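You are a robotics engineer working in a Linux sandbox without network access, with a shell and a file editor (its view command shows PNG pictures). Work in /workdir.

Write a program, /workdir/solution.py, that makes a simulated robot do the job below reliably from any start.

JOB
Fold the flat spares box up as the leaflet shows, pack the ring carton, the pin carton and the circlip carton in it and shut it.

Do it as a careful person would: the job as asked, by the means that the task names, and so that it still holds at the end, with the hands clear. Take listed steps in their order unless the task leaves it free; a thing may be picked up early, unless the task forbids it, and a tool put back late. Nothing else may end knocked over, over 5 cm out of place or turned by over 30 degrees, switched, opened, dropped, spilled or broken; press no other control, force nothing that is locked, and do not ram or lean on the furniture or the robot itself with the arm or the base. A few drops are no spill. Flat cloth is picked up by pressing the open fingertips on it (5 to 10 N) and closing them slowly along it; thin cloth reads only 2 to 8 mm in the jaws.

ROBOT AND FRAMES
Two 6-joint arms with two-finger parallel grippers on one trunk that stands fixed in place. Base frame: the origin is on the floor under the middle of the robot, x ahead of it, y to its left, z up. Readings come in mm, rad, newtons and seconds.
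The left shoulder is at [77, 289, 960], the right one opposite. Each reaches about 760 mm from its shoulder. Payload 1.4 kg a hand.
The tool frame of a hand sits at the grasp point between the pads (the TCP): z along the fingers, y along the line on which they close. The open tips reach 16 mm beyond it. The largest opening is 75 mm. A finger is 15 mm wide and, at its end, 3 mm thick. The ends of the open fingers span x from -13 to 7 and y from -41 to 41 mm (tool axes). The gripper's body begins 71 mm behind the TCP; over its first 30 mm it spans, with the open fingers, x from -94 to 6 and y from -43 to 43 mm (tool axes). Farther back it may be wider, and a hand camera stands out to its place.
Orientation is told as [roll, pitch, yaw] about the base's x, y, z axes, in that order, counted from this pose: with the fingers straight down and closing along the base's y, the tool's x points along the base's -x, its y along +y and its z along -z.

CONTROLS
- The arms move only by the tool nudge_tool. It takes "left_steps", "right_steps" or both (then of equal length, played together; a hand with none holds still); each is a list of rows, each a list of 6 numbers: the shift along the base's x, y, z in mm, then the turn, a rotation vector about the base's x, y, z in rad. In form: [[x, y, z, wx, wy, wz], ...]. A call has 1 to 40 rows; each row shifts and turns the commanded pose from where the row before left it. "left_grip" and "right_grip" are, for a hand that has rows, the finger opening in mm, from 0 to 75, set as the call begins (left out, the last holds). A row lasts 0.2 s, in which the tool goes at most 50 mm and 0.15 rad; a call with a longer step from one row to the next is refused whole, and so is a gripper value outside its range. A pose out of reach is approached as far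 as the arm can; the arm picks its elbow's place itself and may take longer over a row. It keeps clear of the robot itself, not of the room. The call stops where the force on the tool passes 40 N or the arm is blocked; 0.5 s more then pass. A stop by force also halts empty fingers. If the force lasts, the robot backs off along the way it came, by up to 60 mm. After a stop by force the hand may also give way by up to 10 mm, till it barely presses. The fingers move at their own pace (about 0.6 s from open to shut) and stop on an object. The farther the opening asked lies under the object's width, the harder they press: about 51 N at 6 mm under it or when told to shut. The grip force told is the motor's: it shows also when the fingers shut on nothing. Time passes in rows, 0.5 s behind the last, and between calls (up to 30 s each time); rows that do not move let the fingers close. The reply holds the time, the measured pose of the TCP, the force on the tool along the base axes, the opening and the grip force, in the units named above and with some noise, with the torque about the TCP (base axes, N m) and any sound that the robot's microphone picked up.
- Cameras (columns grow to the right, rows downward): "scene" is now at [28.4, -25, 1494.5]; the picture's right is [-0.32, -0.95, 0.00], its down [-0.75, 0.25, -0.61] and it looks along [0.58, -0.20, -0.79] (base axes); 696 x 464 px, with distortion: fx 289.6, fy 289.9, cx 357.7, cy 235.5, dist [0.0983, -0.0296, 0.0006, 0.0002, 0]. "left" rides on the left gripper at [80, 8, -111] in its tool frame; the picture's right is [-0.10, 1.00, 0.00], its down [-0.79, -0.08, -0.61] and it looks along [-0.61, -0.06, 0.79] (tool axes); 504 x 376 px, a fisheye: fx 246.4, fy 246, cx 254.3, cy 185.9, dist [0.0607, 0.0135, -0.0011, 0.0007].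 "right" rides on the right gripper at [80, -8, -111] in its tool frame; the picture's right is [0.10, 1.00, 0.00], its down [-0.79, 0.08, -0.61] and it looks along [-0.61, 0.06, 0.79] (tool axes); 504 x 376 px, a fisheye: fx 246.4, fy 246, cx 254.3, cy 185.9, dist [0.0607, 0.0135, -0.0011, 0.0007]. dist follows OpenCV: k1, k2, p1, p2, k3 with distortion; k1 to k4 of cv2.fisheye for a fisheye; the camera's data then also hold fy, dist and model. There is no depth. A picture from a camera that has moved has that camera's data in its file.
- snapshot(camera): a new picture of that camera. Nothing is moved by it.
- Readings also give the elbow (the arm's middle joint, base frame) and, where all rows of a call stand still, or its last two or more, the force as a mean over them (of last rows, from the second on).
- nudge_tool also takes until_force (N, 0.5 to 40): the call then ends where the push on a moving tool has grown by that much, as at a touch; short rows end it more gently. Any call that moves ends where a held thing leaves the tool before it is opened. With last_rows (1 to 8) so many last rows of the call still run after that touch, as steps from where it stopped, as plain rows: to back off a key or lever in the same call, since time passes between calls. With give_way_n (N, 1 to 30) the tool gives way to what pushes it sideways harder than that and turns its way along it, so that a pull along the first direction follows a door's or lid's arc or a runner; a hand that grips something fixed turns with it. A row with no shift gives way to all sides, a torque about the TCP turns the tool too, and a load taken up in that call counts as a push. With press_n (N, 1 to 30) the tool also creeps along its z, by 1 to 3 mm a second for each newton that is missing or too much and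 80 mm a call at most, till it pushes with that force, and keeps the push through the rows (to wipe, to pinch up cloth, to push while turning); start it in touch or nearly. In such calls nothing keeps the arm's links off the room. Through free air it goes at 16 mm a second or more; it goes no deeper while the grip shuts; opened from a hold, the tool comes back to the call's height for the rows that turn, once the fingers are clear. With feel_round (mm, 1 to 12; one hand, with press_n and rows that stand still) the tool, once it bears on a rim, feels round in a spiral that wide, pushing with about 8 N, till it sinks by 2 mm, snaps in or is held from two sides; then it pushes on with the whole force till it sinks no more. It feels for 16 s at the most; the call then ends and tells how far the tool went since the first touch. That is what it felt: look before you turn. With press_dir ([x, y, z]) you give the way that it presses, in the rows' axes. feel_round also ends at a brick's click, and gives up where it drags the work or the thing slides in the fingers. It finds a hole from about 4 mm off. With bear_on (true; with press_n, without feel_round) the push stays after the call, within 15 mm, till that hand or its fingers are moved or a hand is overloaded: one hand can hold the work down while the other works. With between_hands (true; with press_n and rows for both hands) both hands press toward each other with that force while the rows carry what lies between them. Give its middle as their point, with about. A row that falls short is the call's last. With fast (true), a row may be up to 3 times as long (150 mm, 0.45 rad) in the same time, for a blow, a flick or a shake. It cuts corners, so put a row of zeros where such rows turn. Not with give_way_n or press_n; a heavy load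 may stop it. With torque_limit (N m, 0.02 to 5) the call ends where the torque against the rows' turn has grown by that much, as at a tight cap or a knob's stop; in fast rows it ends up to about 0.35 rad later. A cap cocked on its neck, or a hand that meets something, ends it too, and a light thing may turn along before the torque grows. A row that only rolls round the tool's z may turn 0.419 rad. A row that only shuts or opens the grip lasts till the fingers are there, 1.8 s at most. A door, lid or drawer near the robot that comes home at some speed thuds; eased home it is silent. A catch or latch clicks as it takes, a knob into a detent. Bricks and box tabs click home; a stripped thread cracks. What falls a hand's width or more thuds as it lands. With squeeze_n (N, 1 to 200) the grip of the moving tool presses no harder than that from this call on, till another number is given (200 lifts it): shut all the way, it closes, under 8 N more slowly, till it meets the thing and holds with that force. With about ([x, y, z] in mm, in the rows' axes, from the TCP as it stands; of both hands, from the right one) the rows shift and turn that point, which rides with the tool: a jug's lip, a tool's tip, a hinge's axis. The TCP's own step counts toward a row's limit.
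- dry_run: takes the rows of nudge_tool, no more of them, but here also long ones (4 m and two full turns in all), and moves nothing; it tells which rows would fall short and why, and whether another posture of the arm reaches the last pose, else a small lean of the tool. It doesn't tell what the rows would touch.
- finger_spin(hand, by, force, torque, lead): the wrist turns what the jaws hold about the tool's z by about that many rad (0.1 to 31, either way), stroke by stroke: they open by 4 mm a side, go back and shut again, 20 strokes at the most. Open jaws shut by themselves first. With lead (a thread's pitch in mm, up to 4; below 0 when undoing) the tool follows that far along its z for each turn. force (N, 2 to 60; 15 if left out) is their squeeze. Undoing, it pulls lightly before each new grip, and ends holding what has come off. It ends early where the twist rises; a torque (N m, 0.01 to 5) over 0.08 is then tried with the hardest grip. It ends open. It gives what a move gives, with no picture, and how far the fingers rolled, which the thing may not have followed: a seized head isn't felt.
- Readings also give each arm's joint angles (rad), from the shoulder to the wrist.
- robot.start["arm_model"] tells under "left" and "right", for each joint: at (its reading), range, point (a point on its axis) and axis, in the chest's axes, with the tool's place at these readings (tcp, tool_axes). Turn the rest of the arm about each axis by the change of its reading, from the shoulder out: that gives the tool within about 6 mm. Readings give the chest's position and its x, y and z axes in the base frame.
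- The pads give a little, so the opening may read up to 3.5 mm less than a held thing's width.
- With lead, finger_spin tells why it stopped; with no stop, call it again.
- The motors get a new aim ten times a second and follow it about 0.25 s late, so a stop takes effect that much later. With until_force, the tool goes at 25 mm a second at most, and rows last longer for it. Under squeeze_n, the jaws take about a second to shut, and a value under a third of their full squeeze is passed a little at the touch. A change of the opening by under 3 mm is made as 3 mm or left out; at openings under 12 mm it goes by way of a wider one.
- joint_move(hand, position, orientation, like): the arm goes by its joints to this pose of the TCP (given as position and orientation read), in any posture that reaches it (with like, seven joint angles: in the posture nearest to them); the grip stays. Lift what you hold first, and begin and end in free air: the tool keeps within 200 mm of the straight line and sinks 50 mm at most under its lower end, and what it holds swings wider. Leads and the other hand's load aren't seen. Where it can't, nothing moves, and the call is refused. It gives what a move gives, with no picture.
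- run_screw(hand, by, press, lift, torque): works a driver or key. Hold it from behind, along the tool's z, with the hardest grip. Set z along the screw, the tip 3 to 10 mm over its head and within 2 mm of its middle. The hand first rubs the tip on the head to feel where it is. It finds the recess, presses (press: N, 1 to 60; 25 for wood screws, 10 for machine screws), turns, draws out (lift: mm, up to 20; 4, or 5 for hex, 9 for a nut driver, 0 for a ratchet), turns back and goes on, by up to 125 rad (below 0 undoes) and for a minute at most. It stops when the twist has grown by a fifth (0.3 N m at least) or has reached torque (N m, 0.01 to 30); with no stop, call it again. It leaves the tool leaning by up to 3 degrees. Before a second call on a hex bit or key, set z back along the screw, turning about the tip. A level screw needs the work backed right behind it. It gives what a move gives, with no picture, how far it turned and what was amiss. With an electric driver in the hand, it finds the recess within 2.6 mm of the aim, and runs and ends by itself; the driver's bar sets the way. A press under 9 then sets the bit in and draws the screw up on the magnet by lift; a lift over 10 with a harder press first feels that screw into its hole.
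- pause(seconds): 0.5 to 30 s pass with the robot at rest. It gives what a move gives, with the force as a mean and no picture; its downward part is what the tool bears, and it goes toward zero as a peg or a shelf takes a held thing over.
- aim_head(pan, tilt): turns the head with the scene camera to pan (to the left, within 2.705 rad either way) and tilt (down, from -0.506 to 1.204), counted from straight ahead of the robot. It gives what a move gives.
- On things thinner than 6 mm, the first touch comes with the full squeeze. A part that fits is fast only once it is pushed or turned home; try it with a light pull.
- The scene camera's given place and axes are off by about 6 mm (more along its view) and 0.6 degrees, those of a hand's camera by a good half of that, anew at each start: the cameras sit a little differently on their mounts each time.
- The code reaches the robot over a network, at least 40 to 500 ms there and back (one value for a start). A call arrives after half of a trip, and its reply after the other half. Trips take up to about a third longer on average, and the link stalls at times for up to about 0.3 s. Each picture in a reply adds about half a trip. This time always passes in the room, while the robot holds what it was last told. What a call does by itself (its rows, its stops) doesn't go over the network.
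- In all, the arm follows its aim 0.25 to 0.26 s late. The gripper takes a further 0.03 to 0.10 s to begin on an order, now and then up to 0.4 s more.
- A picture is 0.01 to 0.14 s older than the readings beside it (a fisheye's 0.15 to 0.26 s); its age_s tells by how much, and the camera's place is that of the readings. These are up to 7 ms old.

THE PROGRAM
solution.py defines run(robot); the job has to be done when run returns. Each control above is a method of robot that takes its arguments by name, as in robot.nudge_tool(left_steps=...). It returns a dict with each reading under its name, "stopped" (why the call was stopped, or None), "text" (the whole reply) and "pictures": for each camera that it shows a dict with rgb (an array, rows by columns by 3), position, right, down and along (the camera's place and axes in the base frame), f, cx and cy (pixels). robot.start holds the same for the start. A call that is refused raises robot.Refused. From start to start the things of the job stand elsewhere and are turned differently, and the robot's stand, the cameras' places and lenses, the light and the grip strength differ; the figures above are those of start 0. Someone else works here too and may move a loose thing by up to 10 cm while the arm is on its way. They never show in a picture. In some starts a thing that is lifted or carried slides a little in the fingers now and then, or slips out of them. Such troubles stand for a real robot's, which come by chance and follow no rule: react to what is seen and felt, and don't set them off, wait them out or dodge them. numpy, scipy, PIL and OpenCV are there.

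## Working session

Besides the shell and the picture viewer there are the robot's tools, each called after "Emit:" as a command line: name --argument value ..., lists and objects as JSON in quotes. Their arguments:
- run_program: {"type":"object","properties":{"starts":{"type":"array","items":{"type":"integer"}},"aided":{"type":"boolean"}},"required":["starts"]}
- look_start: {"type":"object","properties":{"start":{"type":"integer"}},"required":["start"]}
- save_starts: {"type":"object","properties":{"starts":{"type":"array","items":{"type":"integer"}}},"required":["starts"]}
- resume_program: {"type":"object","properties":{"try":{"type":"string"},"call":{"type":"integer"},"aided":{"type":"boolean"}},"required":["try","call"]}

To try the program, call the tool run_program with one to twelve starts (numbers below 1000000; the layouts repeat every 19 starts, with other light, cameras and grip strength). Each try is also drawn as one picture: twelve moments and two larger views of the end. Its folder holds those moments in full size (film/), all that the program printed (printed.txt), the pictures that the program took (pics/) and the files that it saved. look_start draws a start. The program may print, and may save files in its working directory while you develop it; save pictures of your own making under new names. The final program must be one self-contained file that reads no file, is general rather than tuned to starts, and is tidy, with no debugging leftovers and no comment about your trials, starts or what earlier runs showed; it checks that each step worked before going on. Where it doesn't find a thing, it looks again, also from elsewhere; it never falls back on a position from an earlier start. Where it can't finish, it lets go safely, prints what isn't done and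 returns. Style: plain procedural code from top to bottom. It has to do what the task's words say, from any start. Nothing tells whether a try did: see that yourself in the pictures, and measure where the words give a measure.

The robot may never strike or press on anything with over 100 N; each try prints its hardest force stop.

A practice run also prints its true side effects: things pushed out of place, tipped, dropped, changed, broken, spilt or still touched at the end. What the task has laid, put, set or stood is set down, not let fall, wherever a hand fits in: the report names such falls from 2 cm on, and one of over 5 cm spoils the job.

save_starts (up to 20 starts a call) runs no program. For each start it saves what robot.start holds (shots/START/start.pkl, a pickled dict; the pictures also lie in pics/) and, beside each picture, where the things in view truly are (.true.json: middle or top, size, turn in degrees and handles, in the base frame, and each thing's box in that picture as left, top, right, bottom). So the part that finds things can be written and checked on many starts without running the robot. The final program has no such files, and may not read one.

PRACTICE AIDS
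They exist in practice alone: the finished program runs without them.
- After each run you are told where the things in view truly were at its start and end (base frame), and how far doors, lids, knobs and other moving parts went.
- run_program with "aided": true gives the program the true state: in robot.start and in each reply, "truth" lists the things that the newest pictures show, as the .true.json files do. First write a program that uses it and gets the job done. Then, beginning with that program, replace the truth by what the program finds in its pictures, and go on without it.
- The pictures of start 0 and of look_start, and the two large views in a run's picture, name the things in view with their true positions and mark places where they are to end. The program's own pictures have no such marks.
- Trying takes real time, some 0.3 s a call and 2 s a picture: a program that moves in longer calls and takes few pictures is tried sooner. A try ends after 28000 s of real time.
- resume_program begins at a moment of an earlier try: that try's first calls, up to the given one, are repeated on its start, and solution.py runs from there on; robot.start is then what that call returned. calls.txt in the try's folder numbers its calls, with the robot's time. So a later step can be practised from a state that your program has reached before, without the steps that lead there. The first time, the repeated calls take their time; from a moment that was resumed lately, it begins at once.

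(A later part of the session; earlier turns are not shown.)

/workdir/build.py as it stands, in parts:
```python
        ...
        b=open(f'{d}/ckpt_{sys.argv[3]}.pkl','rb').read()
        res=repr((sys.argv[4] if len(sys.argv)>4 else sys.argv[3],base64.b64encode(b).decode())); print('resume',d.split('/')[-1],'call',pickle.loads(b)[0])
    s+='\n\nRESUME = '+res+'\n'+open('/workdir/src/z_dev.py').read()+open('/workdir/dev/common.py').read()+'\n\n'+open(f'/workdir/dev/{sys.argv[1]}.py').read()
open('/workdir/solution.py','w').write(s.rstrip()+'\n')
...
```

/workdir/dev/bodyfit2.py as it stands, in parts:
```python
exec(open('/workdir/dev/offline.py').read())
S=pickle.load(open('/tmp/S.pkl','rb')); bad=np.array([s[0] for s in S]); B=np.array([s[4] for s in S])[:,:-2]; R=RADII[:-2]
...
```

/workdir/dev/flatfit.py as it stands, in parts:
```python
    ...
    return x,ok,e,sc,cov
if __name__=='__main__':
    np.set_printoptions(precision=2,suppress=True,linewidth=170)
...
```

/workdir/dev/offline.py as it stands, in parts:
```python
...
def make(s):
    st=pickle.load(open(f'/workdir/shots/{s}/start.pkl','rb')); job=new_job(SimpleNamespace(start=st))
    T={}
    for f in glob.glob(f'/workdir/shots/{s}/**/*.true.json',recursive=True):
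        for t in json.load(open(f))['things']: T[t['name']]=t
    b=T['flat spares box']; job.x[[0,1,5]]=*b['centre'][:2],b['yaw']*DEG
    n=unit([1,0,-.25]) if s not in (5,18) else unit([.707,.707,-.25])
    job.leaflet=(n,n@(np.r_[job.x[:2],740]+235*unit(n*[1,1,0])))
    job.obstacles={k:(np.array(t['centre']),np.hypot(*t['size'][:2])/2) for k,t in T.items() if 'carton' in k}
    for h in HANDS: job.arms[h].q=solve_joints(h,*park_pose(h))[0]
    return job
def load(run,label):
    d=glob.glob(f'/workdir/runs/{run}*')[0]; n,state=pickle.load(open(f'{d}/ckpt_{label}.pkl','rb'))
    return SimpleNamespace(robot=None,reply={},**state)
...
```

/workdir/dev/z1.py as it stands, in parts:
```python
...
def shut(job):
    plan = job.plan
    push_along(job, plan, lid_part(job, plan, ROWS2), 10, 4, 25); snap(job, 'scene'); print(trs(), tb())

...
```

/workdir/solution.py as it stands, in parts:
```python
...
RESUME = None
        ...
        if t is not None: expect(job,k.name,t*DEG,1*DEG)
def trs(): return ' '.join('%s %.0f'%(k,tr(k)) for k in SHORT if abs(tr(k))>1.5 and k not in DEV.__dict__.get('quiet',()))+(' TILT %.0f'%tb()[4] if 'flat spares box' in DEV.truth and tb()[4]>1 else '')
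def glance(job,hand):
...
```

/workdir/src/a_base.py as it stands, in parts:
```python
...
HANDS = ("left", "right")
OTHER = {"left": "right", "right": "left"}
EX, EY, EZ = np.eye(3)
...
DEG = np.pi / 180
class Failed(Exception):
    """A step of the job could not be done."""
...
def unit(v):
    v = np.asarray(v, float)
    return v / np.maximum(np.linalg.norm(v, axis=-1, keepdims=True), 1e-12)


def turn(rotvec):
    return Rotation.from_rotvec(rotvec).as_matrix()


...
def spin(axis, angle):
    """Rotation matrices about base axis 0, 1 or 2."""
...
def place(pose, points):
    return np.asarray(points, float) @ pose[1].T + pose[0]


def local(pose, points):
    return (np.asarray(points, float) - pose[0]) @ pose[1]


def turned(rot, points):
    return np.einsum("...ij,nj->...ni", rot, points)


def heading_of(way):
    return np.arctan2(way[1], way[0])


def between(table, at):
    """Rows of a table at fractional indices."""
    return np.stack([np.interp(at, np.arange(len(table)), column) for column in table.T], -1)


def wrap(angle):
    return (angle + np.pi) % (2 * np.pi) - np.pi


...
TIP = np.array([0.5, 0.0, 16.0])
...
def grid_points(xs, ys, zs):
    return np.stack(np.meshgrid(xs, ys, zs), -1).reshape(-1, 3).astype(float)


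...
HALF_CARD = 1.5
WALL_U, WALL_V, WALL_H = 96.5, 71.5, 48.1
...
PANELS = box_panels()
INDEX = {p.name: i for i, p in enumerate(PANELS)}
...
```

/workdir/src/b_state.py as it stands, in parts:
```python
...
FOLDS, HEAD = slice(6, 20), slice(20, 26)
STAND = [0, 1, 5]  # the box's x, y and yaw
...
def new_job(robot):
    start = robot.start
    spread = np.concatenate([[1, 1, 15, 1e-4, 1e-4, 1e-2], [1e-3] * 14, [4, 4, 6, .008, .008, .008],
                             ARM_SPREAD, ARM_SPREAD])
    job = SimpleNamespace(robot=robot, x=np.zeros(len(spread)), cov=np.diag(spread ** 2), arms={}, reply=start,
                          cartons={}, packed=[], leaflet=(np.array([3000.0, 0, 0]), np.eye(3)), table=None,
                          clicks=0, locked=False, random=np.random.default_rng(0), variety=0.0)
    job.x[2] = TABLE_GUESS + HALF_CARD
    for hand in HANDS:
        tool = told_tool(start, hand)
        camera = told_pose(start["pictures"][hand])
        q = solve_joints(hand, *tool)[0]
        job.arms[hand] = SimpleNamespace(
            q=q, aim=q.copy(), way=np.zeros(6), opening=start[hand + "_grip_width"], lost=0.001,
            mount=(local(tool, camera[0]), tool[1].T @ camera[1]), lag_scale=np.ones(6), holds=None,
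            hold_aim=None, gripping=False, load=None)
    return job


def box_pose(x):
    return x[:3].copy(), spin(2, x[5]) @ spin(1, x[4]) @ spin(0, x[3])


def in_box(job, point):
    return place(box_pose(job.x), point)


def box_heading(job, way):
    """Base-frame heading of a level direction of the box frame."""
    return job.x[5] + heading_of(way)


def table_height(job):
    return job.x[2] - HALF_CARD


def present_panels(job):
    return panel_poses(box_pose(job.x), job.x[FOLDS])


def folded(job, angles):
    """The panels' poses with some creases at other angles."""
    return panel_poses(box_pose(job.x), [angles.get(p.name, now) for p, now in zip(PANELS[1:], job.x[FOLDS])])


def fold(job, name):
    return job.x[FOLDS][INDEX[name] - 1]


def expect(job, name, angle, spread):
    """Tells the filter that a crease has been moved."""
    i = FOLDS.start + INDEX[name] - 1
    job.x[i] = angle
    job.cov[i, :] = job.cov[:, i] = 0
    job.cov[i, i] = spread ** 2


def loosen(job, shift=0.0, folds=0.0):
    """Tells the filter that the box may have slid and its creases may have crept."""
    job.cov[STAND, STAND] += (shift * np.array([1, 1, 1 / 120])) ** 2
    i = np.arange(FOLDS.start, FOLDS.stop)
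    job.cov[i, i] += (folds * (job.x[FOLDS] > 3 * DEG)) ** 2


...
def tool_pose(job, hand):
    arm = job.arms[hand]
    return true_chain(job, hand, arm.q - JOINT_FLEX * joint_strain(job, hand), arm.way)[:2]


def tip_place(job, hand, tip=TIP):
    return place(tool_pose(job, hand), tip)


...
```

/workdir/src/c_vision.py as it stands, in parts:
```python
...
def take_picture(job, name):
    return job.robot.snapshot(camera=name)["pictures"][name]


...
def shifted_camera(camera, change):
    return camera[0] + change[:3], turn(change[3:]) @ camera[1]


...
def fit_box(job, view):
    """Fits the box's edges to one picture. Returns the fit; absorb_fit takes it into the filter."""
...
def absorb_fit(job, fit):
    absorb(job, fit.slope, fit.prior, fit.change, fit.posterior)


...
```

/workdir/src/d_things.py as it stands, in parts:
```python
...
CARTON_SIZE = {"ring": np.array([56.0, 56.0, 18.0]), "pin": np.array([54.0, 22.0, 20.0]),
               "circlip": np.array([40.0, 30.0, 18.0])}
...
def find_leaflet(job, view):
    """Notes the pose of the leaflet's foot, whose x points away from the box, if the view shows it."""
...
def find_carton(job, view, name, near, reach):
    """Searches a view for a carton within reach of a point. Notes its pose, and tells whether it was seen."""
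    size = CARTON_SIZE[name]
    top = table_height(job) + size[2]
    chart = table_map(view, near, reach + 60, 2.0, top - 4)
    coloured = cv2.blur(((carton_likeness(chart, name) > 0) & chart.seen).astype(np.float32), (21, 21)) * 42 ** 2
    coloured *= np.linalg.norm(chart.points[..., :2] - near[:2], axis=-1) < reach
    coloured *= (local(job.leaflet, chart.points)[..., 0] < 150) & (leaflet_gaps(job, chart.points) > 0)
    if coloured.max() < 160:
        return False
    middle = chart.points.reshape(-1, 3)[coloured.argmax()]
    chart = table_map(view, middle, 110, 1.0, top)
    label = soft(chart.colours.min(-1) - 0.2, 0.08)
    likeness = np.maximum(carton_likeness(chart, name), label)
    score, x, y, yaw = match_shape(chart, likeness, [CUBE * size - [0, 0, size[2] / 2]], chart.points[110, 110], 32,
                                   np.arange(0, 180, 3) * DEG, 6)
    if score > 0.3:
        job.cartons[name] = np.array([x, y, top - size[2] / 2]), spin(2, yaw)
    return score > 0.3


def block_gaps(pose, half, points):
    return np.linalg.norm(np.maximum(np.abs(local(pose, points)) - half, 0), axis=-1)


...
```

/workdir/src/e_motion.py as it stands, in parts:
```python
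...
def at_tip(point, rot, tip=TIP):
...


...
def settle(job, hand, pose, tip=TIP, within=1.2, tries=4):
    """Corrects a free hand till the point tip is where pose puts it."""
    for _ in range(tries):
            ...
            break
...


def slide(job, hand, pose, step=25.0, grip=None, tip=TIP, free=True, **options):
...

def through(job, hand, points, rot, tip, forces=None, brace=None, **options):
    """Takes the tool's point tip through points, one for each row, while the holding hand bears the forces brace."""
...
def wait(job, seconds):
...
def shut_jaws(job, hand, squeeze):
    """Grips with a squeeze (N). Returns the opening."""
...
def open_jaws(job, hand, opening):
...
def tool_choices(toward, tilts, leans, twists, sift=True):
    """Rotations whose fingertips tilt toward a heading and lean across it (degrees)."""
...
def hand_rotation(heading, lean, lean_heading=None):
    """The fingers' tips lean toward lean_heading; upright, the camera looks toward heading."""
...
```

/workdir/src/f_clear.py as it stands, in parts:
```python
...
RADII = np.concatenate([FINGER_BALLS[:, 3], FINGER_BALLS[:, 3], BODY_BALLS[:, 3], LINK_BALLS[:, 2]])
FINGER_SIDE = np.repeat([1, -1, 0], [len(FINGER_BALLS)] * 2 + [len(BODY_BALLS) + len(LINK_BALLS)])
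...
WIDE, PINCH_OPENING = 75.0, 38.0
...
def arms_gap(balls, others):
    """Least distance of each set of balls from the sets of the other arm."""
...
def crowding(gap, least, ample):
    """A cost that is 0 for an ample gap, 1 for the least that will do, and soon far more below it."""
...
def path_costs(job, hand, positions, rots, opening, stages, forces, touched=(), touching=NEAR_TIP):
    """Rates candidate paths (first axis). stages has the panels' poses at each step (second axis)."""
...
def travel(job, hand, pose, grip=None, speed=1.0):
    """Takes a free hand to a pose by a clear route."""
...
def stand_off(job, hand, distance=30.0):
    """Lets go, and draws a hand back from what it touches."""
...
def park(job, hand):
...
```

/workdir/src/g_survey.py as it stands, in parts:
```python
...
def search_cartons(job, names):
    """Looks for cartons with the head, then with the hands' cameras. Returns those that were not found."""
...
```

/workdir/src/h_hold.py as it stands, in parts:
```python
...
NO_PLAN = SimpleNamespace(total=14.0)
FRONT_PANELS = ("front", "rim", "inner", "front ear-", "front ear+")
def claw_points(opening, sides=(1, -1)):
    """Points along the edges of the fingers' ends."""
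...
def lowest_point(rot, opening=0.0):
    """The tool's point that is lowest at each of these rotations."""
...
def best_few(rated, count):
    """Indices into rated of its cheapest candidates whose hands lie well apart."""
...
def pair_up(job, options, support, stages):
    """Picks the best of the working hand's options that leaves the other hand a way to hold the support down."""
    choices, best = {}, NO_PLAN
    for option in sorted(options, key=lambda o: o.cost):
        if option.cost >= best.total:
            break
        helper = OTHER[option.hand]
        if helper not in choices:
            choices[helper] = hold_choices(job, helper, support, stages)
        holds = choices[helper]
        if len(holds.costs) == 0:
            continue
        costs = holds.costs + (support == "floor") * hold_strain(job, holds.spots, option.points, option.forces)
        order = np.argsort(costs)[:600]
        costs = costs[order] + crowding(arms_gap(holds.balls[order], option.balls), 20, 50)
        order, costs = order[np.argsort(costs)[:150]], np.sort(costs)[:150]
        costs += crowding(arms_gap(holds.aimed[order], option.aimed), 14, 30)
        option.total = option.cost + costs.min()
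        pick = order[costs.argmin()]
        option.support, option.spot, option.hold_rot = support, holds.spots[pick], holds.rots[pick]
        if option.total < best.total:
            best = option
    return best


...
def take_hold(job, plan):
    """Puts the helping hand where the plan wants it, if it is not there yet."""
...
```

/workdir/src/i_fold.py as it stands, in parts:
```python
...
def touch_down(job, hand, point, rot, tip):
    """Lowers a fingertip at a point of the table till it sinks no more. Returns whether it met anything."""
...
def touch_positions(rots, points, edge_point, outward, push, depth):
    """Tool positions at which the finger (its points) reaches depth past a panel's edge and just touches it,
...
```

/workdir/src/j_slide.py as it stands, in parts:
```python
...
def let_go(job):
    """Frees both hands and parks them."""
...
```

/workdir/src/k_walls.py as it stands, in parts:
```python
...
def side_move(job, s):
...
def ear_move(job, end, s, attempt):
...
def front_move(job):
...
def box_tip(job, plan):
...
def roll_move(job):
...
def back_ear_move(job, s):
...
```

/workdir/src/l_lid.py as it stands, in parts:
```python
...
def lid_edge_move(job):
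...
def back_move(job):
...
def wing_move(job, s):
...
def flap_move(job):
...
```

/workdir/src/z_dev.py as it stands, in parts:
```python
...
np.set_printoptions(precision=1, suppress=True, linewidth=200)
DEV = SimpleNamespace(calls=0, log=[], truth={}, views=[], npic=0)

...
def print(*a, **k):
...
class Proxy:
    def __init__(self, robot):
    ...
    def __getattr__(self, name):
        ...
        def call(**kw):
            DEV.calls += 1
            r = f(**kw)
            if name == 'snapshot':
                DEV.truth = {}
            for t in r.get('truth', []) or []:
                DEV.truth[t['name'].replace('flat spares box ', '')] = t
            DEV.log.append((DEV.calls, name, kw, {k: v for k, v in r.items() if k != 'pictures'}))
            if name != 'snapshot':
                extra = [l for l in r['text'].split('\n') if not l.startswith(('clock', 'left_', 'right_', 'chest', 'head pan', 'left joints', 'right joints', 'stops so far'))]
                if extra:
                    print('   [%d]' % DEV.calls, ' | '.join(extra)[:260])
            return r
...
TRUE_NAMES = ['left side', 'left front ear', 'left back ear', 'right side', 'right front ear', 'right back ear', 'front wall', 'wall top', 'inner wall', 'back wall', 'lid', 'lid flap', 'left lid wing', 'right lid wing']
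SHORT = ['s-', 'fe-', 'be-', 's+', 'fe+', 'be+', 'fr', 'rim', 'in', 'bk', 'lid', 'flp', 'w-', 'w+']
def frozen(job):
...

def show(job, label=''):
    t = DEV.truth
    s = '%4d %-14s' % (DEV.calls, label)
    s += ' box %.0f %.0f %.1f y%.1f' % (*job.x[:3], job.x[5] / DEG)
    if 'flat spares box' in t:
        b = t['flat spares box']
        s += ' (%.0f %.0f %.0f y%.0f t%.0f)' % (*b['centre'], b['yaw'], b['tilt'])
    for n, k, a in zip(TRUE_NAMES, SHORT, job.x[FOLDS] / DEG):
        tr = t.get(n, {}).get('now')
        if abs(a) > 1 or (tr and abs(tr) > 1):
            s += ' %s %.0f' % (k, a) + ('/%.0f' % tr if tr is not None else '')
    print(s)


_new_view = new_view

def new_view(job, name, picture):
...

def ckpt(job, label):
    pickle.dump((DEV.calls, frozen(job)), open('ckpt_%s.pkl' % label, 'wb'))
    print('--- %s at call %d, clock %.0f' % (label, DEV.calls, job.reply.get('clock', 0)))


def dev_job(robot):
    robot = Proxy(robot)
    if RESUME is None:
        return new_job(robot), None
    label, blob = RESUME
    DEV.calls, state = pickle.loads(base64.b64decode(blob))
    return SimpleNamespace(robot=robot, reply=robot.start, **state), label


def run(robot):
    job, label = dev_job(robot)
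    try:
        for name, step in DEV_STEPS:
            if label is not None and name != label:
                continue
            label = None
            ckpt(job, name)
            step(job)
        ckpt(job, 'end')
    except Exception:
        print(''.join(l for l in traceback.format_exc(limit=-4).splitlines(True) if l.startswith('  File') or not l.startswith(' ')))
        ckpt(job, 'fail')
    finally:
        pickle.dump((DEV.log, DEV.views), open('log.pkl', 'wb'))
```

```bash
                try_move(job, back_ear_move(job, s), attempt)


E
cat > src/l_lid.py <<'E'
# ---------------------------------------------------------------- back wall, wings and flap

WING_STANDS = [(380, -20, 35), (430, 40, 42), (470, 100, 50)]


def grip_frames(spot, slants):
    """Tool poses in a panel's frame whose fingertips reach over its far edge to spot, both ways up."""
    ways = [-spin(2, slant * DEG) @ EY for slant in slants]
    rots = np.array([np.column_stack([np.cross(up, way), up, way]) for way in ways for up in (EZ, -EZ)])
    return np.array([*spot, 0]) - rots @ TIP, rots


def grip_path(stages, name, frames):
    """Tool poses (candidate, stage) that ride with a panel."""
    poses = [stage[INDEX[name]] for stage in stages]
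    return np.stack([place(pose, frames[0]) for pose in poses], 1), np.stack([pose[1] @ frames[1] for pose in poses], 1)


def bending_wrench(job, poses, name, spot):
    """Force and moment at a spot of a panel that hold the creases between it and the floor at their angles."""
    point = place(poses[INDEX[name]], [*spot, 0])
    rows, moments = [], []
    for k in PANELS[INDEX[name]].line:
        panel, rest = PANELS[k], job.x[FOLDS][k - 1]
        axis = poses[k][1] @ panel.axis
        rows.append(np.r_[np.cross(axis, point - place(poses[k], panel.point)), 150 * axis])
        strain = (crease_angle(poses, k) - rest) / max(13 * DEG, 0.9 * rest)
        moments.append(crease_moment(panel.name) * np.clip(strain, -1, 1))
    return np.linalg.lstsq(np.array(rows), moments, rcond=0.02)[0] * [1, 1, 1, 150, 150, 150]


def key_stages(job, keys, count):
    return stroke_stages(job, SimpleNamespace(keys=keys, pushes=np.zeros(len(keys))), count)[0]


def plan_grip(job, move):
    """Each of the move's ways lists crease angles: it is held at the last but one and let go at the last."""
    options = []
    for keys in move.ways:
        stages = key_stages(job, keys[:-1], 7) + [folded(job, keys[-1])]
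        stages = stages[:1] + stages + stages[-1:]
        for spot in move.spots:
            frames = grip_frames(spot, move.slants)
            positions, rots = grip_path(stages, move.panel, frames)
            positions[:, [0, -1]] -= move.approach * rots[:, [0, -1], :, 2]
            wrenches = np.array([bending_wrench(job, poses, move.panel, spot) for poses in stages])
            wrenches[-2:] = 0
            for hand in HANDS:
                rated = path_costs(job, hand, positions, rots, 3, stages, wrenches, move.touched, FINGER_SIDE != 0)
                options += [SimpleNamespace(hand=hand, cost=rated.costs[i] + 1 + rots[k, :, 2, 2].max(),
                                            balls=rated.balls[i], aimed=rated.aimed[i], rot=rots[k, 0], at=spot,
                                            frame=(frames[0][k:k + 1], frames[1][k:k + 1]), keys=list(keys),
                                            points=positions[k] + rots[k] @ TIP, forces=wrenches[:, :3])
                            for i, k in enumerate(rated.keep)]
    return pair_up(job, options, move.support, stages)


def riding_path(move, plan, stages):
    positions, rots = grip_path(stages, move.panel, plan.frame)
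    return positions[0], rots[0]


def turn_gripped(job, move, plan):
    """Shuts the jaws on a panel, turns it, holds it till its creases have set, turns it back and lets go."""
    hand = plan.hand
    stages = key_stages(job, plan.keys[:-1], 30)
    path = riding_path(move, plan, stages)
    wrenches = np.array([bending_wrench(job, poses, move.panel, plan.at) for poses in stages])
    job.arms[hand].gripping = True
    follow(job, {hand: (path[0][:1], path[1][:1])}, {hand: 0}, rest=8, squeeze_n=45)
    if not 0.7 < job.arms[hand].opening < 7:
        raise Failed(f"the {hand} hand missed the card")
    stopped = follow(job, {hand: path}, pushes={hand: wrenches})
    for name, angle in plan.keys[-1].items():
        expect(job, name, move.resting.get(name, fold(job, name)), 15 * DEG)
    if stopped:
        raise Failed(f"the {hand} hand was stopped at the box")
    wait(job, 3)
    path = riding_path(move, plan, key_stages(job, plan.keys[-2:], 12))
    follow(job, {hand: path}, pushes={hand: np.linspace(0.8, 0, 12)[:, None] * wrenches[-1]})
    open_jaws(job, hand, 26)
    position, rot = tool_pose(job, hand)
    slide(job, hand, (position - (move.approach + 5) * rot[:, 2], rot), 12)
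    glance(job, hand)


def grip_and_turn(job, move, plan):
    hand = plan.hand
    take_hold(job, plan)
    position, rot = (a[0] for a in riding_path(move, plan, [present_panels(job)]))
    travel(job, hand, (position - move.approach * rot[:, 2], rot), 45)
    glance(job, hand)
    plan.keys[0] = {name: fold(job, name) for name in plan.keys[0]}
    pose = tuple(a[0] for a in riding_path(move, plan, [present_panels(job)]))
    slide(job, hand, pose, 10)
    settle(job, hand, pose)
    turn_gripped(job, move, plan)


def scoop_path(job, move, plan):
    """Tool positions by which the lower finger gets under the raised lid and lifts it into the jaws."""
    stages = key_stages(job, [{name: fold(job, name) for name in plan.keys[0]}, plan.keys[0]], 12)
    edge = np.array([place(poses[INDEX["flap"]], [plan.at[0], 292, 0]) for poses in stages])
    end, rot = (a[0] for a in riding_path(move, plan, stages[-1:]))
    normal, steps = stages[-1][INDEX["lid"]][1][:, 2], np.arange(12)
    return (end + edge - edge[-1] + np.outer(np.interp(steps, [0, 2, 8, 11], [8, 22, 22, 0]), normal)
            - np.outer(np.interp(steps, [0, 3, 9], [34, 34, 0]), rot[:, 2])), rot, normal


def scoop_and_turn(job, move, plan):
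    hand = plan.hand
    take_hold(job, plan)
    path, rot, normal = scoop_path(job, move, plan)
    travel(job, hand, (path[0] - 40 * rot[:, 2], rot), 48)
    glance(job, hand)
    path, rot, normal = scoop_path(job, move, plan)
    slide(job, hand, (path[0], rot), 12)
    through(job, hand, path[1:10], rot, np.zeros(3), np.outer(np.minimum(np.arange(9) / 3, 1), 0.9 * normal))
    turn_gripped(job, move, plan)


def angles_of(names, *rows):
    return [{name: angle * DEG for name, angle in zip(names, row)} for row in rows]


def lid_edge_move(job):
    return lift_move("lid", "flap", [(u, 292) for u in (0, -40, 40)], 40, {"back": 7 * DEG, "flap": 4 * DEG}, 45)


def back_move(job):
    ways = [angles_of(("back", "lid"), (max(10, fold(job, "back") / DEG), 42), (50, 32), (88, lid), (51, lid))
            for lid in (12, 4)]
    return SimpleNamespace(planner=plan_grip, player=scoop_and_turn, liked=FLAT_STANDS, fair=6.0, support="floor",
                           panel="lid", ways=ways, spots=[(u, 234) for u in (-40, 0, 40)], slants=[-30, -15, 0, 15, 30],
                           touched=["lid", "flap"], approach=20, resting={"back": 44 * DEG, "lid": 20 * DEG})


def raise_back(job):
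    for attempt in range(8):
        if fold(job, "back") > 33 * DEG:
            return
        low = place(present_panels(job)[INDEX["flap"]], [0, 292, 0])[2] < job.x[2] + 32
        try_move(job, lid_edge_move(job) if low else back_move(job), max(attempt - 1, 0))
    raise Failed("the back wall does not come up")


def wing_move(job, s):
    name = "wing" + TAG[s]
    back, now = fold(job, "back") / DEG, fold(job, name) / DEG
    ways = [angles_of(("back", name), (back, now), (back + more, now + 40), (back + more, 157), (back + more, 91))
            for more in (0, -15, 15)]
    return SimpleNamespace(planner=plan_grip, player=grip_and_turn, liked=WING_STANDS, fair=6.0, support="front",
                           panel=name, ways=ways, spots=[(s * 122, 220)], slants=[-s * a for a in (0, 10, 20, 30)],
                           touched=[name, "lid", "~flap"], approach=45, resting={name: 89 * DEG})


def flap_move(job):
    names = ("back", "lid", "flap")
    ways = [angles_of(names, [fold(job, name) / DEG for name in names], (back, 14, 102), (back, 14, 60))
            for back in (25, 15)]
    return SimpleNamespace(planner=plan_grip, player=grip_and_turn, liked=WING_STANDS + FLAT_STANDS, fair=6.0,
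                           support="front", panel="flap", ways=ways, spots=[(u, 272) for u in (-20, 0, 20)],
                           slants=[-30, -15, 0, 15, 30], touched=["flap"], approach=45, resting={"flap": 57 * DEG})


def fold_wings(job):
    for s in TAG:
        for attempt in range(5):
            if fold(job, "wing" + TAG[s]) > (84 if attempt < 3 else 78) * DEG:
                break
            try_move(job, wing_move(job, s), attempt)
        else:
            raise Failed("a wing of the lid does not stay folded in")
    for attempt in range(5):
        if fold(job, "flap") > 45 * DEG:
            return
        try_move(job, flap_move(job), attempt)
    raise Failed("the lid's flap does not stay folded in")


E
```

```text
(no output)
```

```bash
cd /workdir; cat > src/m_pack.py <<'E'
# ---------------------------------------------------------------- packing

CARTON_SQUEEZE, CARRY_HEIGHT = 7.0, 70.0
CLEAR_MIDDLE, CLEAR_HALF = np.array([0.0, 4.0]), np.array([83.0, 53.0])  # the floor that wings and flap leave free


def grip_positions(rots, middles, base):
    """Tool positions at which the fingers' ends lie round cartons at middles that stand at the height base."""
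    claws = turned(rots, claw_points(0))
    lowest = claws[..., 2].min(-1)
    low = (claws[..., 2] < lowest[..., None] + 9)[..., None]
    positions = middles - (claws * low).sum(-2) / low.sum(-2)
    positions[..., 2] = base + 3.5 - lowest
    return positions


def free_slots(job, size):
    """Places (u, v, turn) on the box's floor for a carton, and their costs, which are least at the box's ends."""
    slots = grid_points(np.arange(-72, 73, 8), [-20, -8, 4, 16, 28], np.arange(4) * np.pi / 2)
    half = np.abs(spin(2, slots[:, 2]) @ size)[:, :2] / 2
    spare = CLEAR_HALF - np.abs(slots[:, :2] - CLEAR_MIDDLE) - half
    costs = 0.03 * spare[:, 0] + 0.1 * (half[:, 0] - half.min()) + 0.01 * np.abs(slots[:, 1] - CLEAR_MIDDLE[1])
    for name, (middle, axes) in job.packed.items():
        gaps = np.abs(slots[:, :2] - middle[:2]) - half - (np.abs(axes) @ CARTON_SIZE[name])[:2] / 2
        costs += crowding(gaps.max(1), 5, 16)
    keep = (spare.min(1) > 4) & (costs < 5)
    return slots[keep], costs[keep]


def rate_reaches(job, hand, positions, rots, opening):
    """Costs of going down to these poses from the height at which cartons are carried."""
    paths = positions[:, None] + np.outer([1, 0.4, 0], CARRY_HEIGHT * EZ)
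    rated = path_costs(job, hand, paths, np.repeat(rots[:, None], 3, 1), opening, [present_panels(job)] * 3, np.zeros(3))
    balls = local(box_pose(job.x), rated.balls[:, -1])
    for name, pose in job.packed.items():
        gaps = block_gaps(pose, CARTON_SIZE[name] / 2, balls) - RADII
        rated.costs += crowding(gaps.min(1, initial=99), 2, 8)
    costs = np.full(len(positions), np.inf)
    costs[rated.keep] = rated.costs
    return costs


def plan_pack(job, move):
    size, (middle, axes) = CARTON_SIZE[move.name], job.cartons[move.name]
    slots, slot_costs = free_slots(job, size)
    leans = np.arange(-28, 43, 7) * DEG
    slot, drop_lean = np.divmod(np.arange(len(slots) * len(leans)), len(leans))
    best = NO_PLAN
    for hand in HANDS if len(slots) else ():
        for quarter in range(4):
            width = size[1 - quarter % 2]
            picks = hand_rotation(np.full(len(leans), heading_of(axes[:, 0]) + quarter * np.pi / 2), leans)
            pick_costs = rate_reaches(job, hand, grip_positions(picks, middle, table_height(job)), picks,
                                      min(width + 24, WIDE))
            if pick_costs.min() >= best.total:
                continue
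            drops = hand_rotation(job.x[5] + slots[slot, 2] + quarter * np.pi / 2, leans[drop_lean])
            spots = in_box(job, slots[slot] * [1, 1, 0])
            drop_costs = rate_reaches(job, hand, grip_positions(drops, spots, job.x[2] + HALF_CARD), drops, width + 9)
            costs = ((pick_costs + leans ** 2)[:, None] + drop_costs + slot_costs[slot]
                     + ((leans[:, None] - leans[drop_lean]) / (12 * DEG)) ** 2)
            i, k = np.unravel_index(costs.argmin(), costs.shape)
            if costs[i, k] < best.total:
                best = SimpleNamespace(hand=hand, total=costs[i, k], width=width, rot=picks[i], lean=leans[i],
                                       quarter=quarter, slot=slots[slot[k]], drop_lean=leans[drop_lean[k]])
    return best


def pick_carton(job, name, plan):
    """Takes a carton up. Returns False if it lies elsewhere than the plan thought."""
    hand, (middle, axes) = plan.hand, job.cartons[name]
    position = grip_positions(plan.rot, middle, table_height(job))
    travel(job, hand, (position + CARRY_HEIGHT * EZ, plan.rot), min(plan.width + 24, WIDE))
    wait(job, 0.5)
    if not find_carton(job, new_view(job, hand, take_picture(job, hand)), name, middle, 130):
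        del job.cartons[name]
        return False
    order = 4 if name == "ring" else 2
    twist = wrap(order * heading_of(axes.T @ job.cartons[name][1][:, 0])) / order
    if np.linalg.norm(job.cartons[name][0] - middle) > 22 or abs(twist) > 14 * DEG:
        return False
    middle, axes, rot = job.cartons[name][0], spin(2, twist) @ axes, spin(2, twist) @ plan.rot
    position = grip_positions(rot, middle, table_height(job))
    slide(job, hand, (position + 24 * EZ, rot), 14)
    settle(job, hand, (position + 24 * EZ, rot))
    slide(job, hand, (position, rot), 7)
    del job.cartons[name]
    shut_jaws(job, hand, CARTON_SQUEEZE)
    check_load(job, plan)
    job.arms[hand].load = local(tool_pose(job, hand), place((middle, axes), CARTON_POINTS * CARTON_SIZE[name]))
    slide(job, hand, (position + CARRY_HEIGHT * EZ, rot), 14)
    check_load(job, plan)
    return True


def check_load(job, plan):
    if not plan.width - 6 < job.arms[plan.hand].opening < plan.width + 4:
        raise Failed("a carton is not in the jaws")


def drop_pose(job, plan):
    """The point of the tool and its load that will touch the floor first, where it is to be, and the tool's rotation."""
    rot = hand_rotation(job.x[5] + plan.slot[2] + plan.quarter * np.pi / 2, plan.drop_lean)
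    load = job.arms[plan.hand].load
    lowest = min((load @ rot[2]).min(), rot[2] @ lowest_point(rot))
    tip = load.mean(0) + (lowest - load.mean(0) @ rot[2]) * rot[2]
    return in_box(job, [*plan.slot[:2], HALF_CARD]), rot, tip


def pack_carton(job, move, plan):
    hand = plan.hand
    if job.arms[hand].holds is not None:
        stand_off(job, hand)
    park(job, OTHER[hand])
    if not pick_carton(job, move.name, plan):
        return
    point, rot, tip = drop_pose(job, plan)
    travel(job, hand, at_tip(point + CARRY_HEIGHT * EZ, rot, tip))
    check_load(job, plan)
    glance(job, hand)
    point, rot, tip = drop_pose(job, plan)
    settle(job, hand, at_tip(point + 58 * EZ, rot, tip), tip)
    slide(job, hand, at_tip(point + 18 * EZ, rot, tip), 12, tip=tip)
    check_load(job, plan)
    touch_down(job, hand, point, rot, tip)
    through(job, hand, [tip_place(job, hand, tip) + 0.5 * EZ] * 2, rot, tip)
    open_jaws(job, hand, job.arms[hand].opening + 10)
    slide(job, hand, at_tip(point + (CARRY_HEIGHT + 10) * EZ, rot, tip), 12, tip=tip)
    loosen(job, 1.5)
    find_carton(job, look(job, hand), move.name, point, 60)


def lies_inside(job, name):
    corners = local(box_pose(job.x), place(job.cartons[name], CARTON_POINTS * CARTON_SIZE[name]))
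    return (np.abs(corners[:, :2] - CLEAR_MIDDLE) < CLEAR_HALF + 5).all()


def pack_cartons(job):
    for name in CARTON_SIZE:
        move = SimpleNamespace(planner=plan_pack, player=pack_carton, liked=FLAT_STANDS + WING_STANDS, fair=5.0, name=name)
        for attempt in range(9):
            if name not in job.cartons:
                let_go(job)
                if search_cartons(job, [name]):
                    raise Failed(f"the {name} carton was not found")
            if lies_inside(job, name):
                box, (middle, axes) = box_pose(job.x), job.cartons[name]
                job.packed[name] = local(box, middle), box[1].T @ axes
                break
            try_move(job, move, attempt // 2)
        else:
            raise Failed(f"the {name} carton is not in the box")


E
cat > src/n_shut.py <<'E'
# ---------------------------------------------------------------- shutting the lid

TUCK_LID = 64 * DEG  # the lid's angle at which the flap is pushed over the front wall


def lid_track(job, u, bases, count, every=1):
    """Tool poses (candidate, stage) in which the open hand's front finger brings the lid up and over till it is ajar."""
    back, lid = fold(job, "back") / DEG, fold(job, "lid") / DEG
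    # Rows: back wall, lid and the hand's pitch in degrees, the finger's depth past the lid's edge, and its push.
    rows = np.array([(back, lid, -45, 22, 0.8), (88, max(24, lid), -36, 55, 1.5), (90, max(52, lid + 3), -34, 64, 1.5)])
    table = between(rows, np.interp(np.linspace(*rows[[0, 2], :2].sum(1), count), rows[:, :2].sum(1), range(3)))
    stages = [folded(job, dict(back=row[0] * DEG, lid=row[1] * DEG)) for row in table]
    box = box_pose(job.x)[1]
    turns = table[:, 2:3] * DEG * box[:, 0]
    rots = turn(turns) @ bases[:, None]
    points = claw_points(WIDE, [-np.sign(bases[0, :, 1] @ box[:, 1])])[::every]
    lids = [poses[INDEX["lid"]] for poses in stages]
    positions = [touch_positions(rots[:, k], points, place(lid, [u, 252.6, 0]), lid[1][:, 1], lid[1][:, 2], table[k, 3])[0]
                 for k, lid in enumerate(lids)]
    normals = np.array([lid[1][:, 2] for lid in lids])
    return SimpleNamespace(stages=stages, points=np.stack(positions, 1), rots=rots, turns=turns, normals=normals,
                           forces=table[:, 4:] * normals, steering=0.08)


def lid_stop(job, position, rot, angle):
    """The tool's position, in line with position, at which its rear finger stands just behind the back wall
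    and its front finger holds the lid down to angle."""
    box = box_pose(job.x)
    claws = turned(box[1].T @ rot, claw_points(WIDE))
    front = claws[:, 1] < np.median(claws[:, 1])
    v = WALL_V + 5 - claws[~front, 1].min()
    out = np.array([0, np.cos(angle), np.sin(angle)])
    height = (HALF_CARD - ((claws[front] + [0, v - WALL_V, -WALL_H]) @ out).min()) / out[2]
    return place(box, [local(box, position)[0], v, height])


def tuck_track(job, u):
    """The track on which a fingertip pushes the flap upright."""
    back, lid, flap = (fold(job, name) for name in ("back", "lid", "flap"))
    stages = [folded(job, dict(flap=angle)) for angle in np.linspace(flap, 1.5 * np.pi - back - lid, 12)]
    inward = box_pose(job.x)[1][:, 1]
    points = np.array([place(poses[INDEX["flap"]], [u, 292, -HALF_CARD]) for poses in stages]) - 8 * EZ
    return SimpleNamespace(points=np.vstack([points, points[-1] + 6 * inward]), normals=np.tile(inward, (13, 1)),
                           forces=np.outer([*np.linspace(1, 3.5, 12), 4], inward), steering=0.08)


def tuck_choices(job, hand):
    inward = box_pose(job.x)[1][:, 1]
    rots = tool_choices(heading_of(inward), [15], np.arange(-36, 37, 12), [90, 270])
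    tips = TIP + 2.5 * np.sign(rots[:, :, 1] @ inward)[:, None] * EY
    us = np.repeat([-20, 0, 20], len(rots))
    rots, tips = np.tile(rots, (3, 1, 1)), np.tile(tips, (3, 1))
    points = in_box(job, us[:, None, None] * EX + [[0, -100, 76], [0, -56, 62]])
    stages = [folded(job, dict(back=np.pi / 2, lid=TUCK_LID, flap=flap * DEG)) for flap in (57, 115)]
    rated = path_costs(job, hand, points - np.einsum("nij,nj->ni", rots, tips)[:, None], np.repeat(rots[:, None], 2, 1),
                       0, stages, 4 * inward, ("flap", "lid", *FRONT_PANELS), FINGER_SIDE != 0)
    rated.rots, rated.tips, rated.us = rots[rated.keep], tips[rated.keep], us[rated.keep]
    rated.costs += 1 + rated.rots[:, 2, 2] + 0.005 * np.abs(rated.us)
    return rated


def plan_shut(job, move):
    tucks, options = {hand: tuck_choices(job, hand) for hand in HANDS}, []
    touched = ["lid", "flap", "back", "back ear-", "back ear+"]
    for u, twist in grid_points([-30, 0, 30], [90, 270], [0])[:, :2]:
        bases = tool_choices(box_heading(job, -EY), [0], np.arange(-30, 31, 10), [twist])
        track = lid_track(job, u, bases, 7, 3)
        start = track.points[:, :1] - 35 * track.rots[:, :1, :, 2] - 8 * track.normals[0]
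        stops = [[lid_stop(job, position, rot, angle) for angle in (TUCK_LID, np.pi / 2)]
                 for position, rot in zip(track.points[:, -1], track.rots[:, -1])]
        positions, rots = np.concatenate([start, track.points, stops], 1), track.rots[:, [0, *range(7), 6, 6]]
        forces = np.vstack([np.zeros(3), track.forces, -2 * EZ, -6 * EZ])
        for hand in HANDS:
            rated = path_costs(job, hand, positions, rots, WIDE, track.stages[:1] + track.stages, forces, touched,
                               FINGER_SIDE != 0)
            rated.costs += 3 * (1 + bases[rated.keep, 2, 2]) + 0.003 * abs(u)
            tuck = tucks[OTHER[hand]]
            for i in best_few(rated, 6) if len(tuck.keep) else ():
                costs = (tuck.costs + crowding(arms_gap(tuck.balls, rated.balls[i, -2:]).min(1), 16, 40)
                         + crowding(arms_gap(tuck.aimed, rated.aimed[i, -2:]).min(1), 14, 30))
                k = costs.argmin()
                pusher = SimpleNamespace(hand=OTHER[hand], rot=tuck.rots[k], tip=tuck.tips[k], at=tuck.us[k])
                options.append(SimpleNamespace(hand=hand, cost=rated.costs[i] + costs[k], balls=rated.balls[i, :-2],
                                               aimed=rated.aimed[i, :-2], rot=bases[rated.keep[i]], tip=np.zeros(3), at=u,
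                                               points=track.points[0], forces=track.forces, pusher=pusher))
    return pair_up(job, options, "rim", track.stages)


def bring_lid_over(job, plan):
    hand = plan.hand
    track = lid_track(job, plan.at, plan.rot[None], 20)
    rot = track.rots[0, 0]
    travel(job, hand, (track.points[0, 0] - 35 * rot[:, 2] - 8 * track.normals[0], rot), WIDE)
    glance(job, hand)
    track = lid_track(job, plan.at, plan.rot[None], 20)
    track.points = track.points[0]
    slide(job, hand, (track.points[0] - 6 * track.normals[0], track.rots[0, 0]), 8)
    expect(job, "back", 70 * DEG, 15 * DEG)
    expect(job, "lid", 40 * DEG, 15 * DEG)
    if push_along(job, plan, track, 30, 1, 25)[0] < 17:
        raise Failed("the lid did not come over")
    plan.rot = track.rots[0, -1]
    expect(job, "back", 88 * DEG, 2 * DEG)
    expect(job, "lid", 52 * DEG, 5 * DEG)


def lower_lid(job, plan, angle, force):
    here = tool_pose(job, plan.hand)[0]
    goal = lid_stop(job, here, plan.rot, angle)
    if here[2] > goal[2] + 1:
        down = np.tile(-EZ, (4, 1))
        points = np.linspace([*goal[:2], here[2]], goal, 4)
        push_along(job, plan, SimpleNamespace(points=points, normals=down, forces=force * down, steering=0.05), 12, 4, 15)
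    expect(job, "lid", angle, 4 * DEG)


def draw_back(job, hand, offsets):
    """Takes a hand off the box through offsets in the box frame."""
    position, rot = tool_pose(job, hand)
    job.arms[hand].holds = None
    through(job, hand, position + np.array(offsets) @ box_pose(job.x)[1].T, rot, np.zeros(3), free=True)


def tuck_flap(job, plan):
    """While one hand holds the lid ajar, the other pushes the flap upright and keeps it so till it is in the box."""
    pusher, holder = plan.pusher, job.arms[plan.hand]
    draw_back(job, pusher.hand, [(0, 0, 0), (0, -2, 3), (0, -14, 8), (0, -28, 16), (0, -40, 24)])
    travel(job, pusher.hand, at_tip(in_box(job, [pusher.at, -100, 76]), pusher.rot, pusher.tip))
    lower_lid(job, plan, TUCK_LID, 1.6)
    glance(job, pusher.hand)
    track = tuck_track(job, pusher.at)
    slide(job, pusher.hand, at_tip(track.points[0] - 5 * track.normals[0], pusher.rot, pusher.tip), 8, tip=pusher.tip)
    holder.holds, holder.hold_aim = np.zeros(3), holder.aim.copy()
    pusher.force = push_along(job, pusher, track, 9, 1.5, 12)[1]
    holder.holds = None
    reach = box_tip(job, pusher)[1]
    if reach < -60:
        raise Failed("the flap did not go over the front wall")
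    for angle, back in ((70, 2.5), (75, 4.25), (80, 5.5)):
        lean_on(job, pusher, [pusher.at, reach - back, 56], [0, 3.5, 0], 2)
        lower_lid(job, plan, angle * DEG, 4)
    draw_back(job, pusher.hand, [(0, -1, 0), (0, -5, 3), (0, -14, 10), (0, -25, 25)])


def shut_lid(job, move, plan):
    take_hold(job, plan)
    bring_lid_over(job, plan)
    tuck_flap(job, plan)
    lower_lid(job, plan, 92 * DEG, 5)
    wait(job, 3)
    draw_back(job, plan.hand, [(0, min(up, 10), up) for up in (1, 3, 5, 8, 11, 14, 18, 22, 35, 50)])
    for name, angle in (("back", 88), ("lid", 93), ("flap", 86)):
        expect(job, name, angle * DEG, 20 * DEG)
    glance(job, plan.pusher.hand)


def shut_box(job):
    move = SimpleNamespace(planner=plan_shut, player=shut_lid, liked=FLAT_STANDS + WING_STANDS, fair=6.0)
    for attempt in range(4):
        try_move(job, move, attempt)
        if fold(job, "back") + fold(job, "lid") > 172 * DEG:
            return
    raise Failed("the lid does not stay shut")


# ---------------------------------------------------------------- the job

STEPS = [("finding the flat box", survey),
         ("standing the side walls up", raise_sides),
         ("folding the ears in", fold_ears),
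         ("raising the front wall", raise_front),
         ("rolling the inner wall over till its tabs click", lock_front),
         ("squaring the back ears", square_back_ears),
         ("raising the back wall", raise_back),
         ("folding the lid's wings and flap", fold_wings),
         ("packing the cartons", pack_cartons),
         ("shutting the lid", shut_box)]


def run(robot):
    job = new_job(robot)
    for k, (_, step) in enumerate(STEPS):
        try:
            step(job)
        except (Failed, robot.Refused) as trouble:
            print(f"Stopped, as {trouble}. Not done: {'; '.join(what for what, _ in STEPS[k:])}.")
            break
    else:
        print("The box is folded, packed and shut.")
    try:
        let_go(job)
    except (Failed, robot.Refused) as trouble:
        print(f"The hands are not both clear, as {trouble}.")
E
sed -i 's/cartons={}, packed=\[\]/cartons={}, packed={}/' src/b_state.py
sed -i 's/^CUBE = .*/CARTON_POINTS = grid_points([-0.5, 0, 0.5], [-0.5, 0, 0.5], [-0.5, 0.5])/; s/\[CUBE \* size/[CARTON_POINTS * size/' src/d_things.py
cat > dev/common.py <<'E'
def tipbox(job,h,T=TIP): return local(box_pose(job.x),tip_place(job,h,T))
def tr(name): return DEV.truth.get(TRUE_NAMES[SHORT.index(name)],{}).get('now',np.nan)
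def tb():
    b=DEV.truth.get('flat spares box'); return b['centre']+[b['yaw'],b['tilt']] if b else [0]*5
def cheat(job):
    for n,k in zip(TRUE_NAMES,PANELS[1:]):
        t=DEV.truth.get(n,{}).get('now')
        if t is not None: expect(job,k.name,t*DEG,1*DEG)
def trs(job=None):
    s=''
    for i,k in enumerate(SHORT):
        t=tr(k); e=job.x[FOLDS][i]/DEG if job else t
        if abs(t-DEV.shown.get(k,0))>2.5 or abs(t-e)>3.5: s+=' %s %.0f'%(k,t)+('/%.0f'%e if abs(t-e)>1.5 else ''); DEV.shown[k]=t
    return s+(' TILT %.0f'%tb()[4] if tb()[4]>1 else '')
DEV.shown={}; DEV.cheat=True; DEV.extra=True; DEV.verbose=False
def snap(job,*names):
    for n in names: take_picture(job,n)
def note(job,hand,tag=''):
    b=tb(); print('%4d %s %s box %.0f %.0f y%.0f (%+.0f %+.0f %+.0f)'%(DEV.calls,hand[0],tag,b[0],b[1],b[3],job.x[0]-b[0],job.x[1]-b[1],wrap(job.x[5]-b[3]*DEG)/DEG)+trs(job))
_glance=glance; _look=look
def look(job,name):
    view=new_view(job,name,take_picture(job,name))
    if DEV.cheat: cheat(job)
    fit=fit_box(job,view); view.good=fit.count>=25 and fit.share>.5
    if view.good: absorb_fit(job,fit); view.camera=shifted_camera(view.camera,fit.change[20:])
    if DEV.cheat: cheat(job)
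    note(job,name,'%.2f/%d'%(fit.share,fit.count)); return view
def glance(job,hand):
    loosen(job,1.0)
    if np.diag(job.cov)[FOLDS].max()>(8*DEG)**2:
        for n in (OTHER[hand],'scene'): new_view(job,n,take_picture(job,n))
    look(job,hand)
_find_plan=find_plan
def find_plan(job,move):
    t=time.process_time(); name=move.planner.__name__[5:]+' '+getattr(move,'panel',getattr(move,'name',''))
    try: p=_find_plan(job,move)
    finally: t=time.process_time()-t
    B=box_pose(job.x)[1]
    print('%4d >> %s: %s %.1f/%.1f at %s z %s hold %s %s var %.1f %.0fs'%(DEV.calls,name,p.hand[0],getattr(p,'cost',0),p.total,np.round(getattr(p,'at',getattr(p,'slot',0))),(B.T@p.rot[:,2]*100).round(),getattr(p,'spot',[0,0])[:2],(B.T@getattr(p,'hold_rot',B)[:,2]*100).round(),job.variety,t))
    return p
_slide_box=slide_box
def slide_box(job,piece):
    print('%4d >> slide %s at %s from %s to %s'%(DEV.calls,piece.hand[0],piece.spot,(piece.route[0]/[1,1,DEG]).round(),(piece.route[-1]/[1,1,DEG]).round())); _slide_box(job,piece)
_try_move=try_move
def try_move(job,move,attempt):
    ckpt(job,'%d'%DEV.calls,DEV.step,True); _try_move(job,move,attempt)
def _failed(self,*a):
    Exception.__init__(self,*a); print('%4d !! %s'%(DEV.calls,a[0]),trs())
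Failed.__init__=_failed
_lean_on=lean_on
def lean_on(job,plan,point,force,rows=5):
    _lean_on(job,plan,point,force,rows)
    if DEV.verbose: print('       lean',np.array(point,float),force,'at',box_tip(job,plan),trs())
_push_along=push_along
def push_along(job,plan,track,*a):
    r=_push_along(job,plan,track,*a); print('       pushed %.0f%% %.1f N'%(100*r[0]/(len(track.points)-1),np.linalg.norm(r[1])),trs()); return r
DEV_STEPS=[(f.__name__,f) for _,f in STEPS]
E
python3 - <<'E'
s=open('/workdir/src/z_dev.py').read()
s=s.replace("""            if name == 'snapshot':
                DEV.truth = {}
""","""            if name == 'snapshot' and DEV.moved:
                DEV.truth = {}
            DEV.moved = name != 'snapshot'
""").replace("views=[], npic=0)","views=[], moved=True, step='')")
s=s.replace("""def ckpt(job, label):
    pickle.dump((DEV.calls, frozen(job)), open('ckpt_%s.pkl' % label, 'wb'))
    print(""","""def ckpt(job, label, step=None, quiet=False):
    pickle.dump((DEV.calls, frozen(job), step or label), open('ckpt_%s.pkl' % label, 'wb'))
    if not quiet: print(""")
s=s.replace("""    label, blob = RESUME
    DEV.calls, state = pickle.loads(base64.b64decode(blob))
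""","""    label, blob = RESUME
    DEV.calls, state, step = pickle.loads(base64.b64decode(blob))
    label = label or step
""").replace("            ckpt(job, name)\n","            ckpt(job, name)\n            DEV.step = name\n").replace("        ckpt(job, 'end')\n","        ckpt(job, 'end')\n        let_go(job)\n")
a=s.index('def show('); b=s.index('_new_view = ')
s=s[:a]+s[b:]
open('/workdir/src/z_dev.py','w').write(s)
s=open('/workdir/build.py').read()
s=s.replace("sys.argv[4] if len(sys.argv)>4 else sys.argv[3]","sys.argv[4] if len(sys.argv)>4 else ''")
open('/workdir/build.py','w').write(s)
s=open('/workdir/dev/offline.py').read()
a=s.index("    n=unit([1,0,-.25])"); b=s.index("    for h in HANDS: job.arms")
s=s[:a]+"""    view=_new_view(job,'scene',st['pictures']['scene']); find_leaflet(job,view)
    job.table=(np.array([-500.,-1000]),10.,np.ones((200,200),np.float32))
    job.cartons={k[:-7]:(np.array(t['centre']),spin(2,t['yaw']*DEG)) for k,t in T.items() if 'carton' in k}
"""+s[b:]
s=s.replace("n,state=pickle","n,state,_=pickle")
open('/workdir/dev/offline.py','w').write(s)
E
echo > dev/all.py; ./build.py all
cat > dev/maps.py <<'E'
exec(open('/workdir/dev/offline.py').read())
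job=make(4); job.cartons={}; job.leaflet=(np.array([3000.,0,0]),np.eye(3))
def setf(**k):
    for n,a in k.items(): expect(job,PANELS[1+SHORT.index(n.replace('M','-').replace('P','+'))].name,a*DEG,DEG)
moves=[]
def add(name,m): moves.append((name,m,job.x.copy(),job.locked))
add('liftM',side_move(job,-1)); add('liftP',side_move(job,1))
setf(sM=18,sP=18); add('lift2M',side_move(job,-1)); add('lift2P',side_move(job,1))
setf(sM=50,sP=50); add('strM',side_move(job,-1)); add('strP',side_move(job,1))
setf(sM=78,sP=78); add('feM',ear_move(job,'front',-1,0)); setf(feM=76); add('feP',ear_move(job,'front',1,0)); setf(feP=76); add('beM',ear_move(job,'back',-1,0)); setf(beM=76); add('beP',ear_move(job,'back',1,0)); setf(beP=76)
add('front',front_move(job)); setf(fr=28,rim=8); add('roll',roll_move(job))
setf(fr=90,rim=81,sM=89,sP=89,feM=90,feP=90,**{'in':98}); job.locked=True
add('bkeM',back_ear_move(job,-1)); add('bkeP',back_ear_move(job,1)); setf(beM=90,beP=90)
add('lidedge',lid_edge_move(job)); setf(lid=17,bk=3); add('back',back_move(job)); setf(lid=20,bk=44)
add('wingM',wing_move(job,-1)); setf(wM=89); add('wingP',wing_move(job,1)); setf(wP=89); add('flap',flap_move(job)); setf(flp=57)
add('shut',SimpleNamespace(planner=plan_shut))
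def rate(k,stand):
    name,m,x,job.locked=moves[k]; job.x=x.copy(); job.x[STAND]=stand*np.array([1,1,DEG]); return m.planner(job,m)
if __name__=='__main__' and len(sys.argv)>1: exec(sys.argv[1])
E
python3 dev/maps.py "
for k in range(len(moves)):
    t=time.time(); p=rate(k,(380,100,5)); print(moves[k][0],'%.1f'%p.total,getattr(p,'hand',''),'%.2f s'%(time.time()-t))
"
```

```text
liftM 1.6 right 6.22 s
liftP 1.5 left 5.58 s
lift2M 1.5 right 6.13 s
lift2P 1.6 left 5.55 s
strM 1.3 right 8.61 s
strP 0.7 left 8.04 s
feM 3.0 right 5.46 s
feP 2.6 right 4.65 s
beM 3.0 left 4.81 s
beP 2.4 left 2.11 s
front 1.1 right 4.27 s
roll 1.3 right 4.57 s
bkeM 1.7 left 3.96 s
bkeP 1.7 left 4.17 s
lidedge 1.0 left 1.42 sTraceback (most recent call last):
  File "/workdir/dev/maps.py", line 19, in <module>
    if __name__=='__main__' and len(sys.argv)>1: exec(sys.argv[1])
                                                 ~~~~^^^^^^^^^^^^^
  File "<string>", line 3, in <module>
  File "/workdir/dev/maps.py", line 18, in rate
    name,m,x,job.locked=moves[k]; job.x=x.copy(); job.x[STAND]=stand*np.array([1,1,DEG]); return m.planner(job,m)
                                                                                                 ~~~~~~~~~^^^^^^^
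  File "solution.py", line 2244, in plan_grip
ValueError: operands could not be broadcast together with shapes (10,2,3) (2,10,3) (10,2,3) 
```

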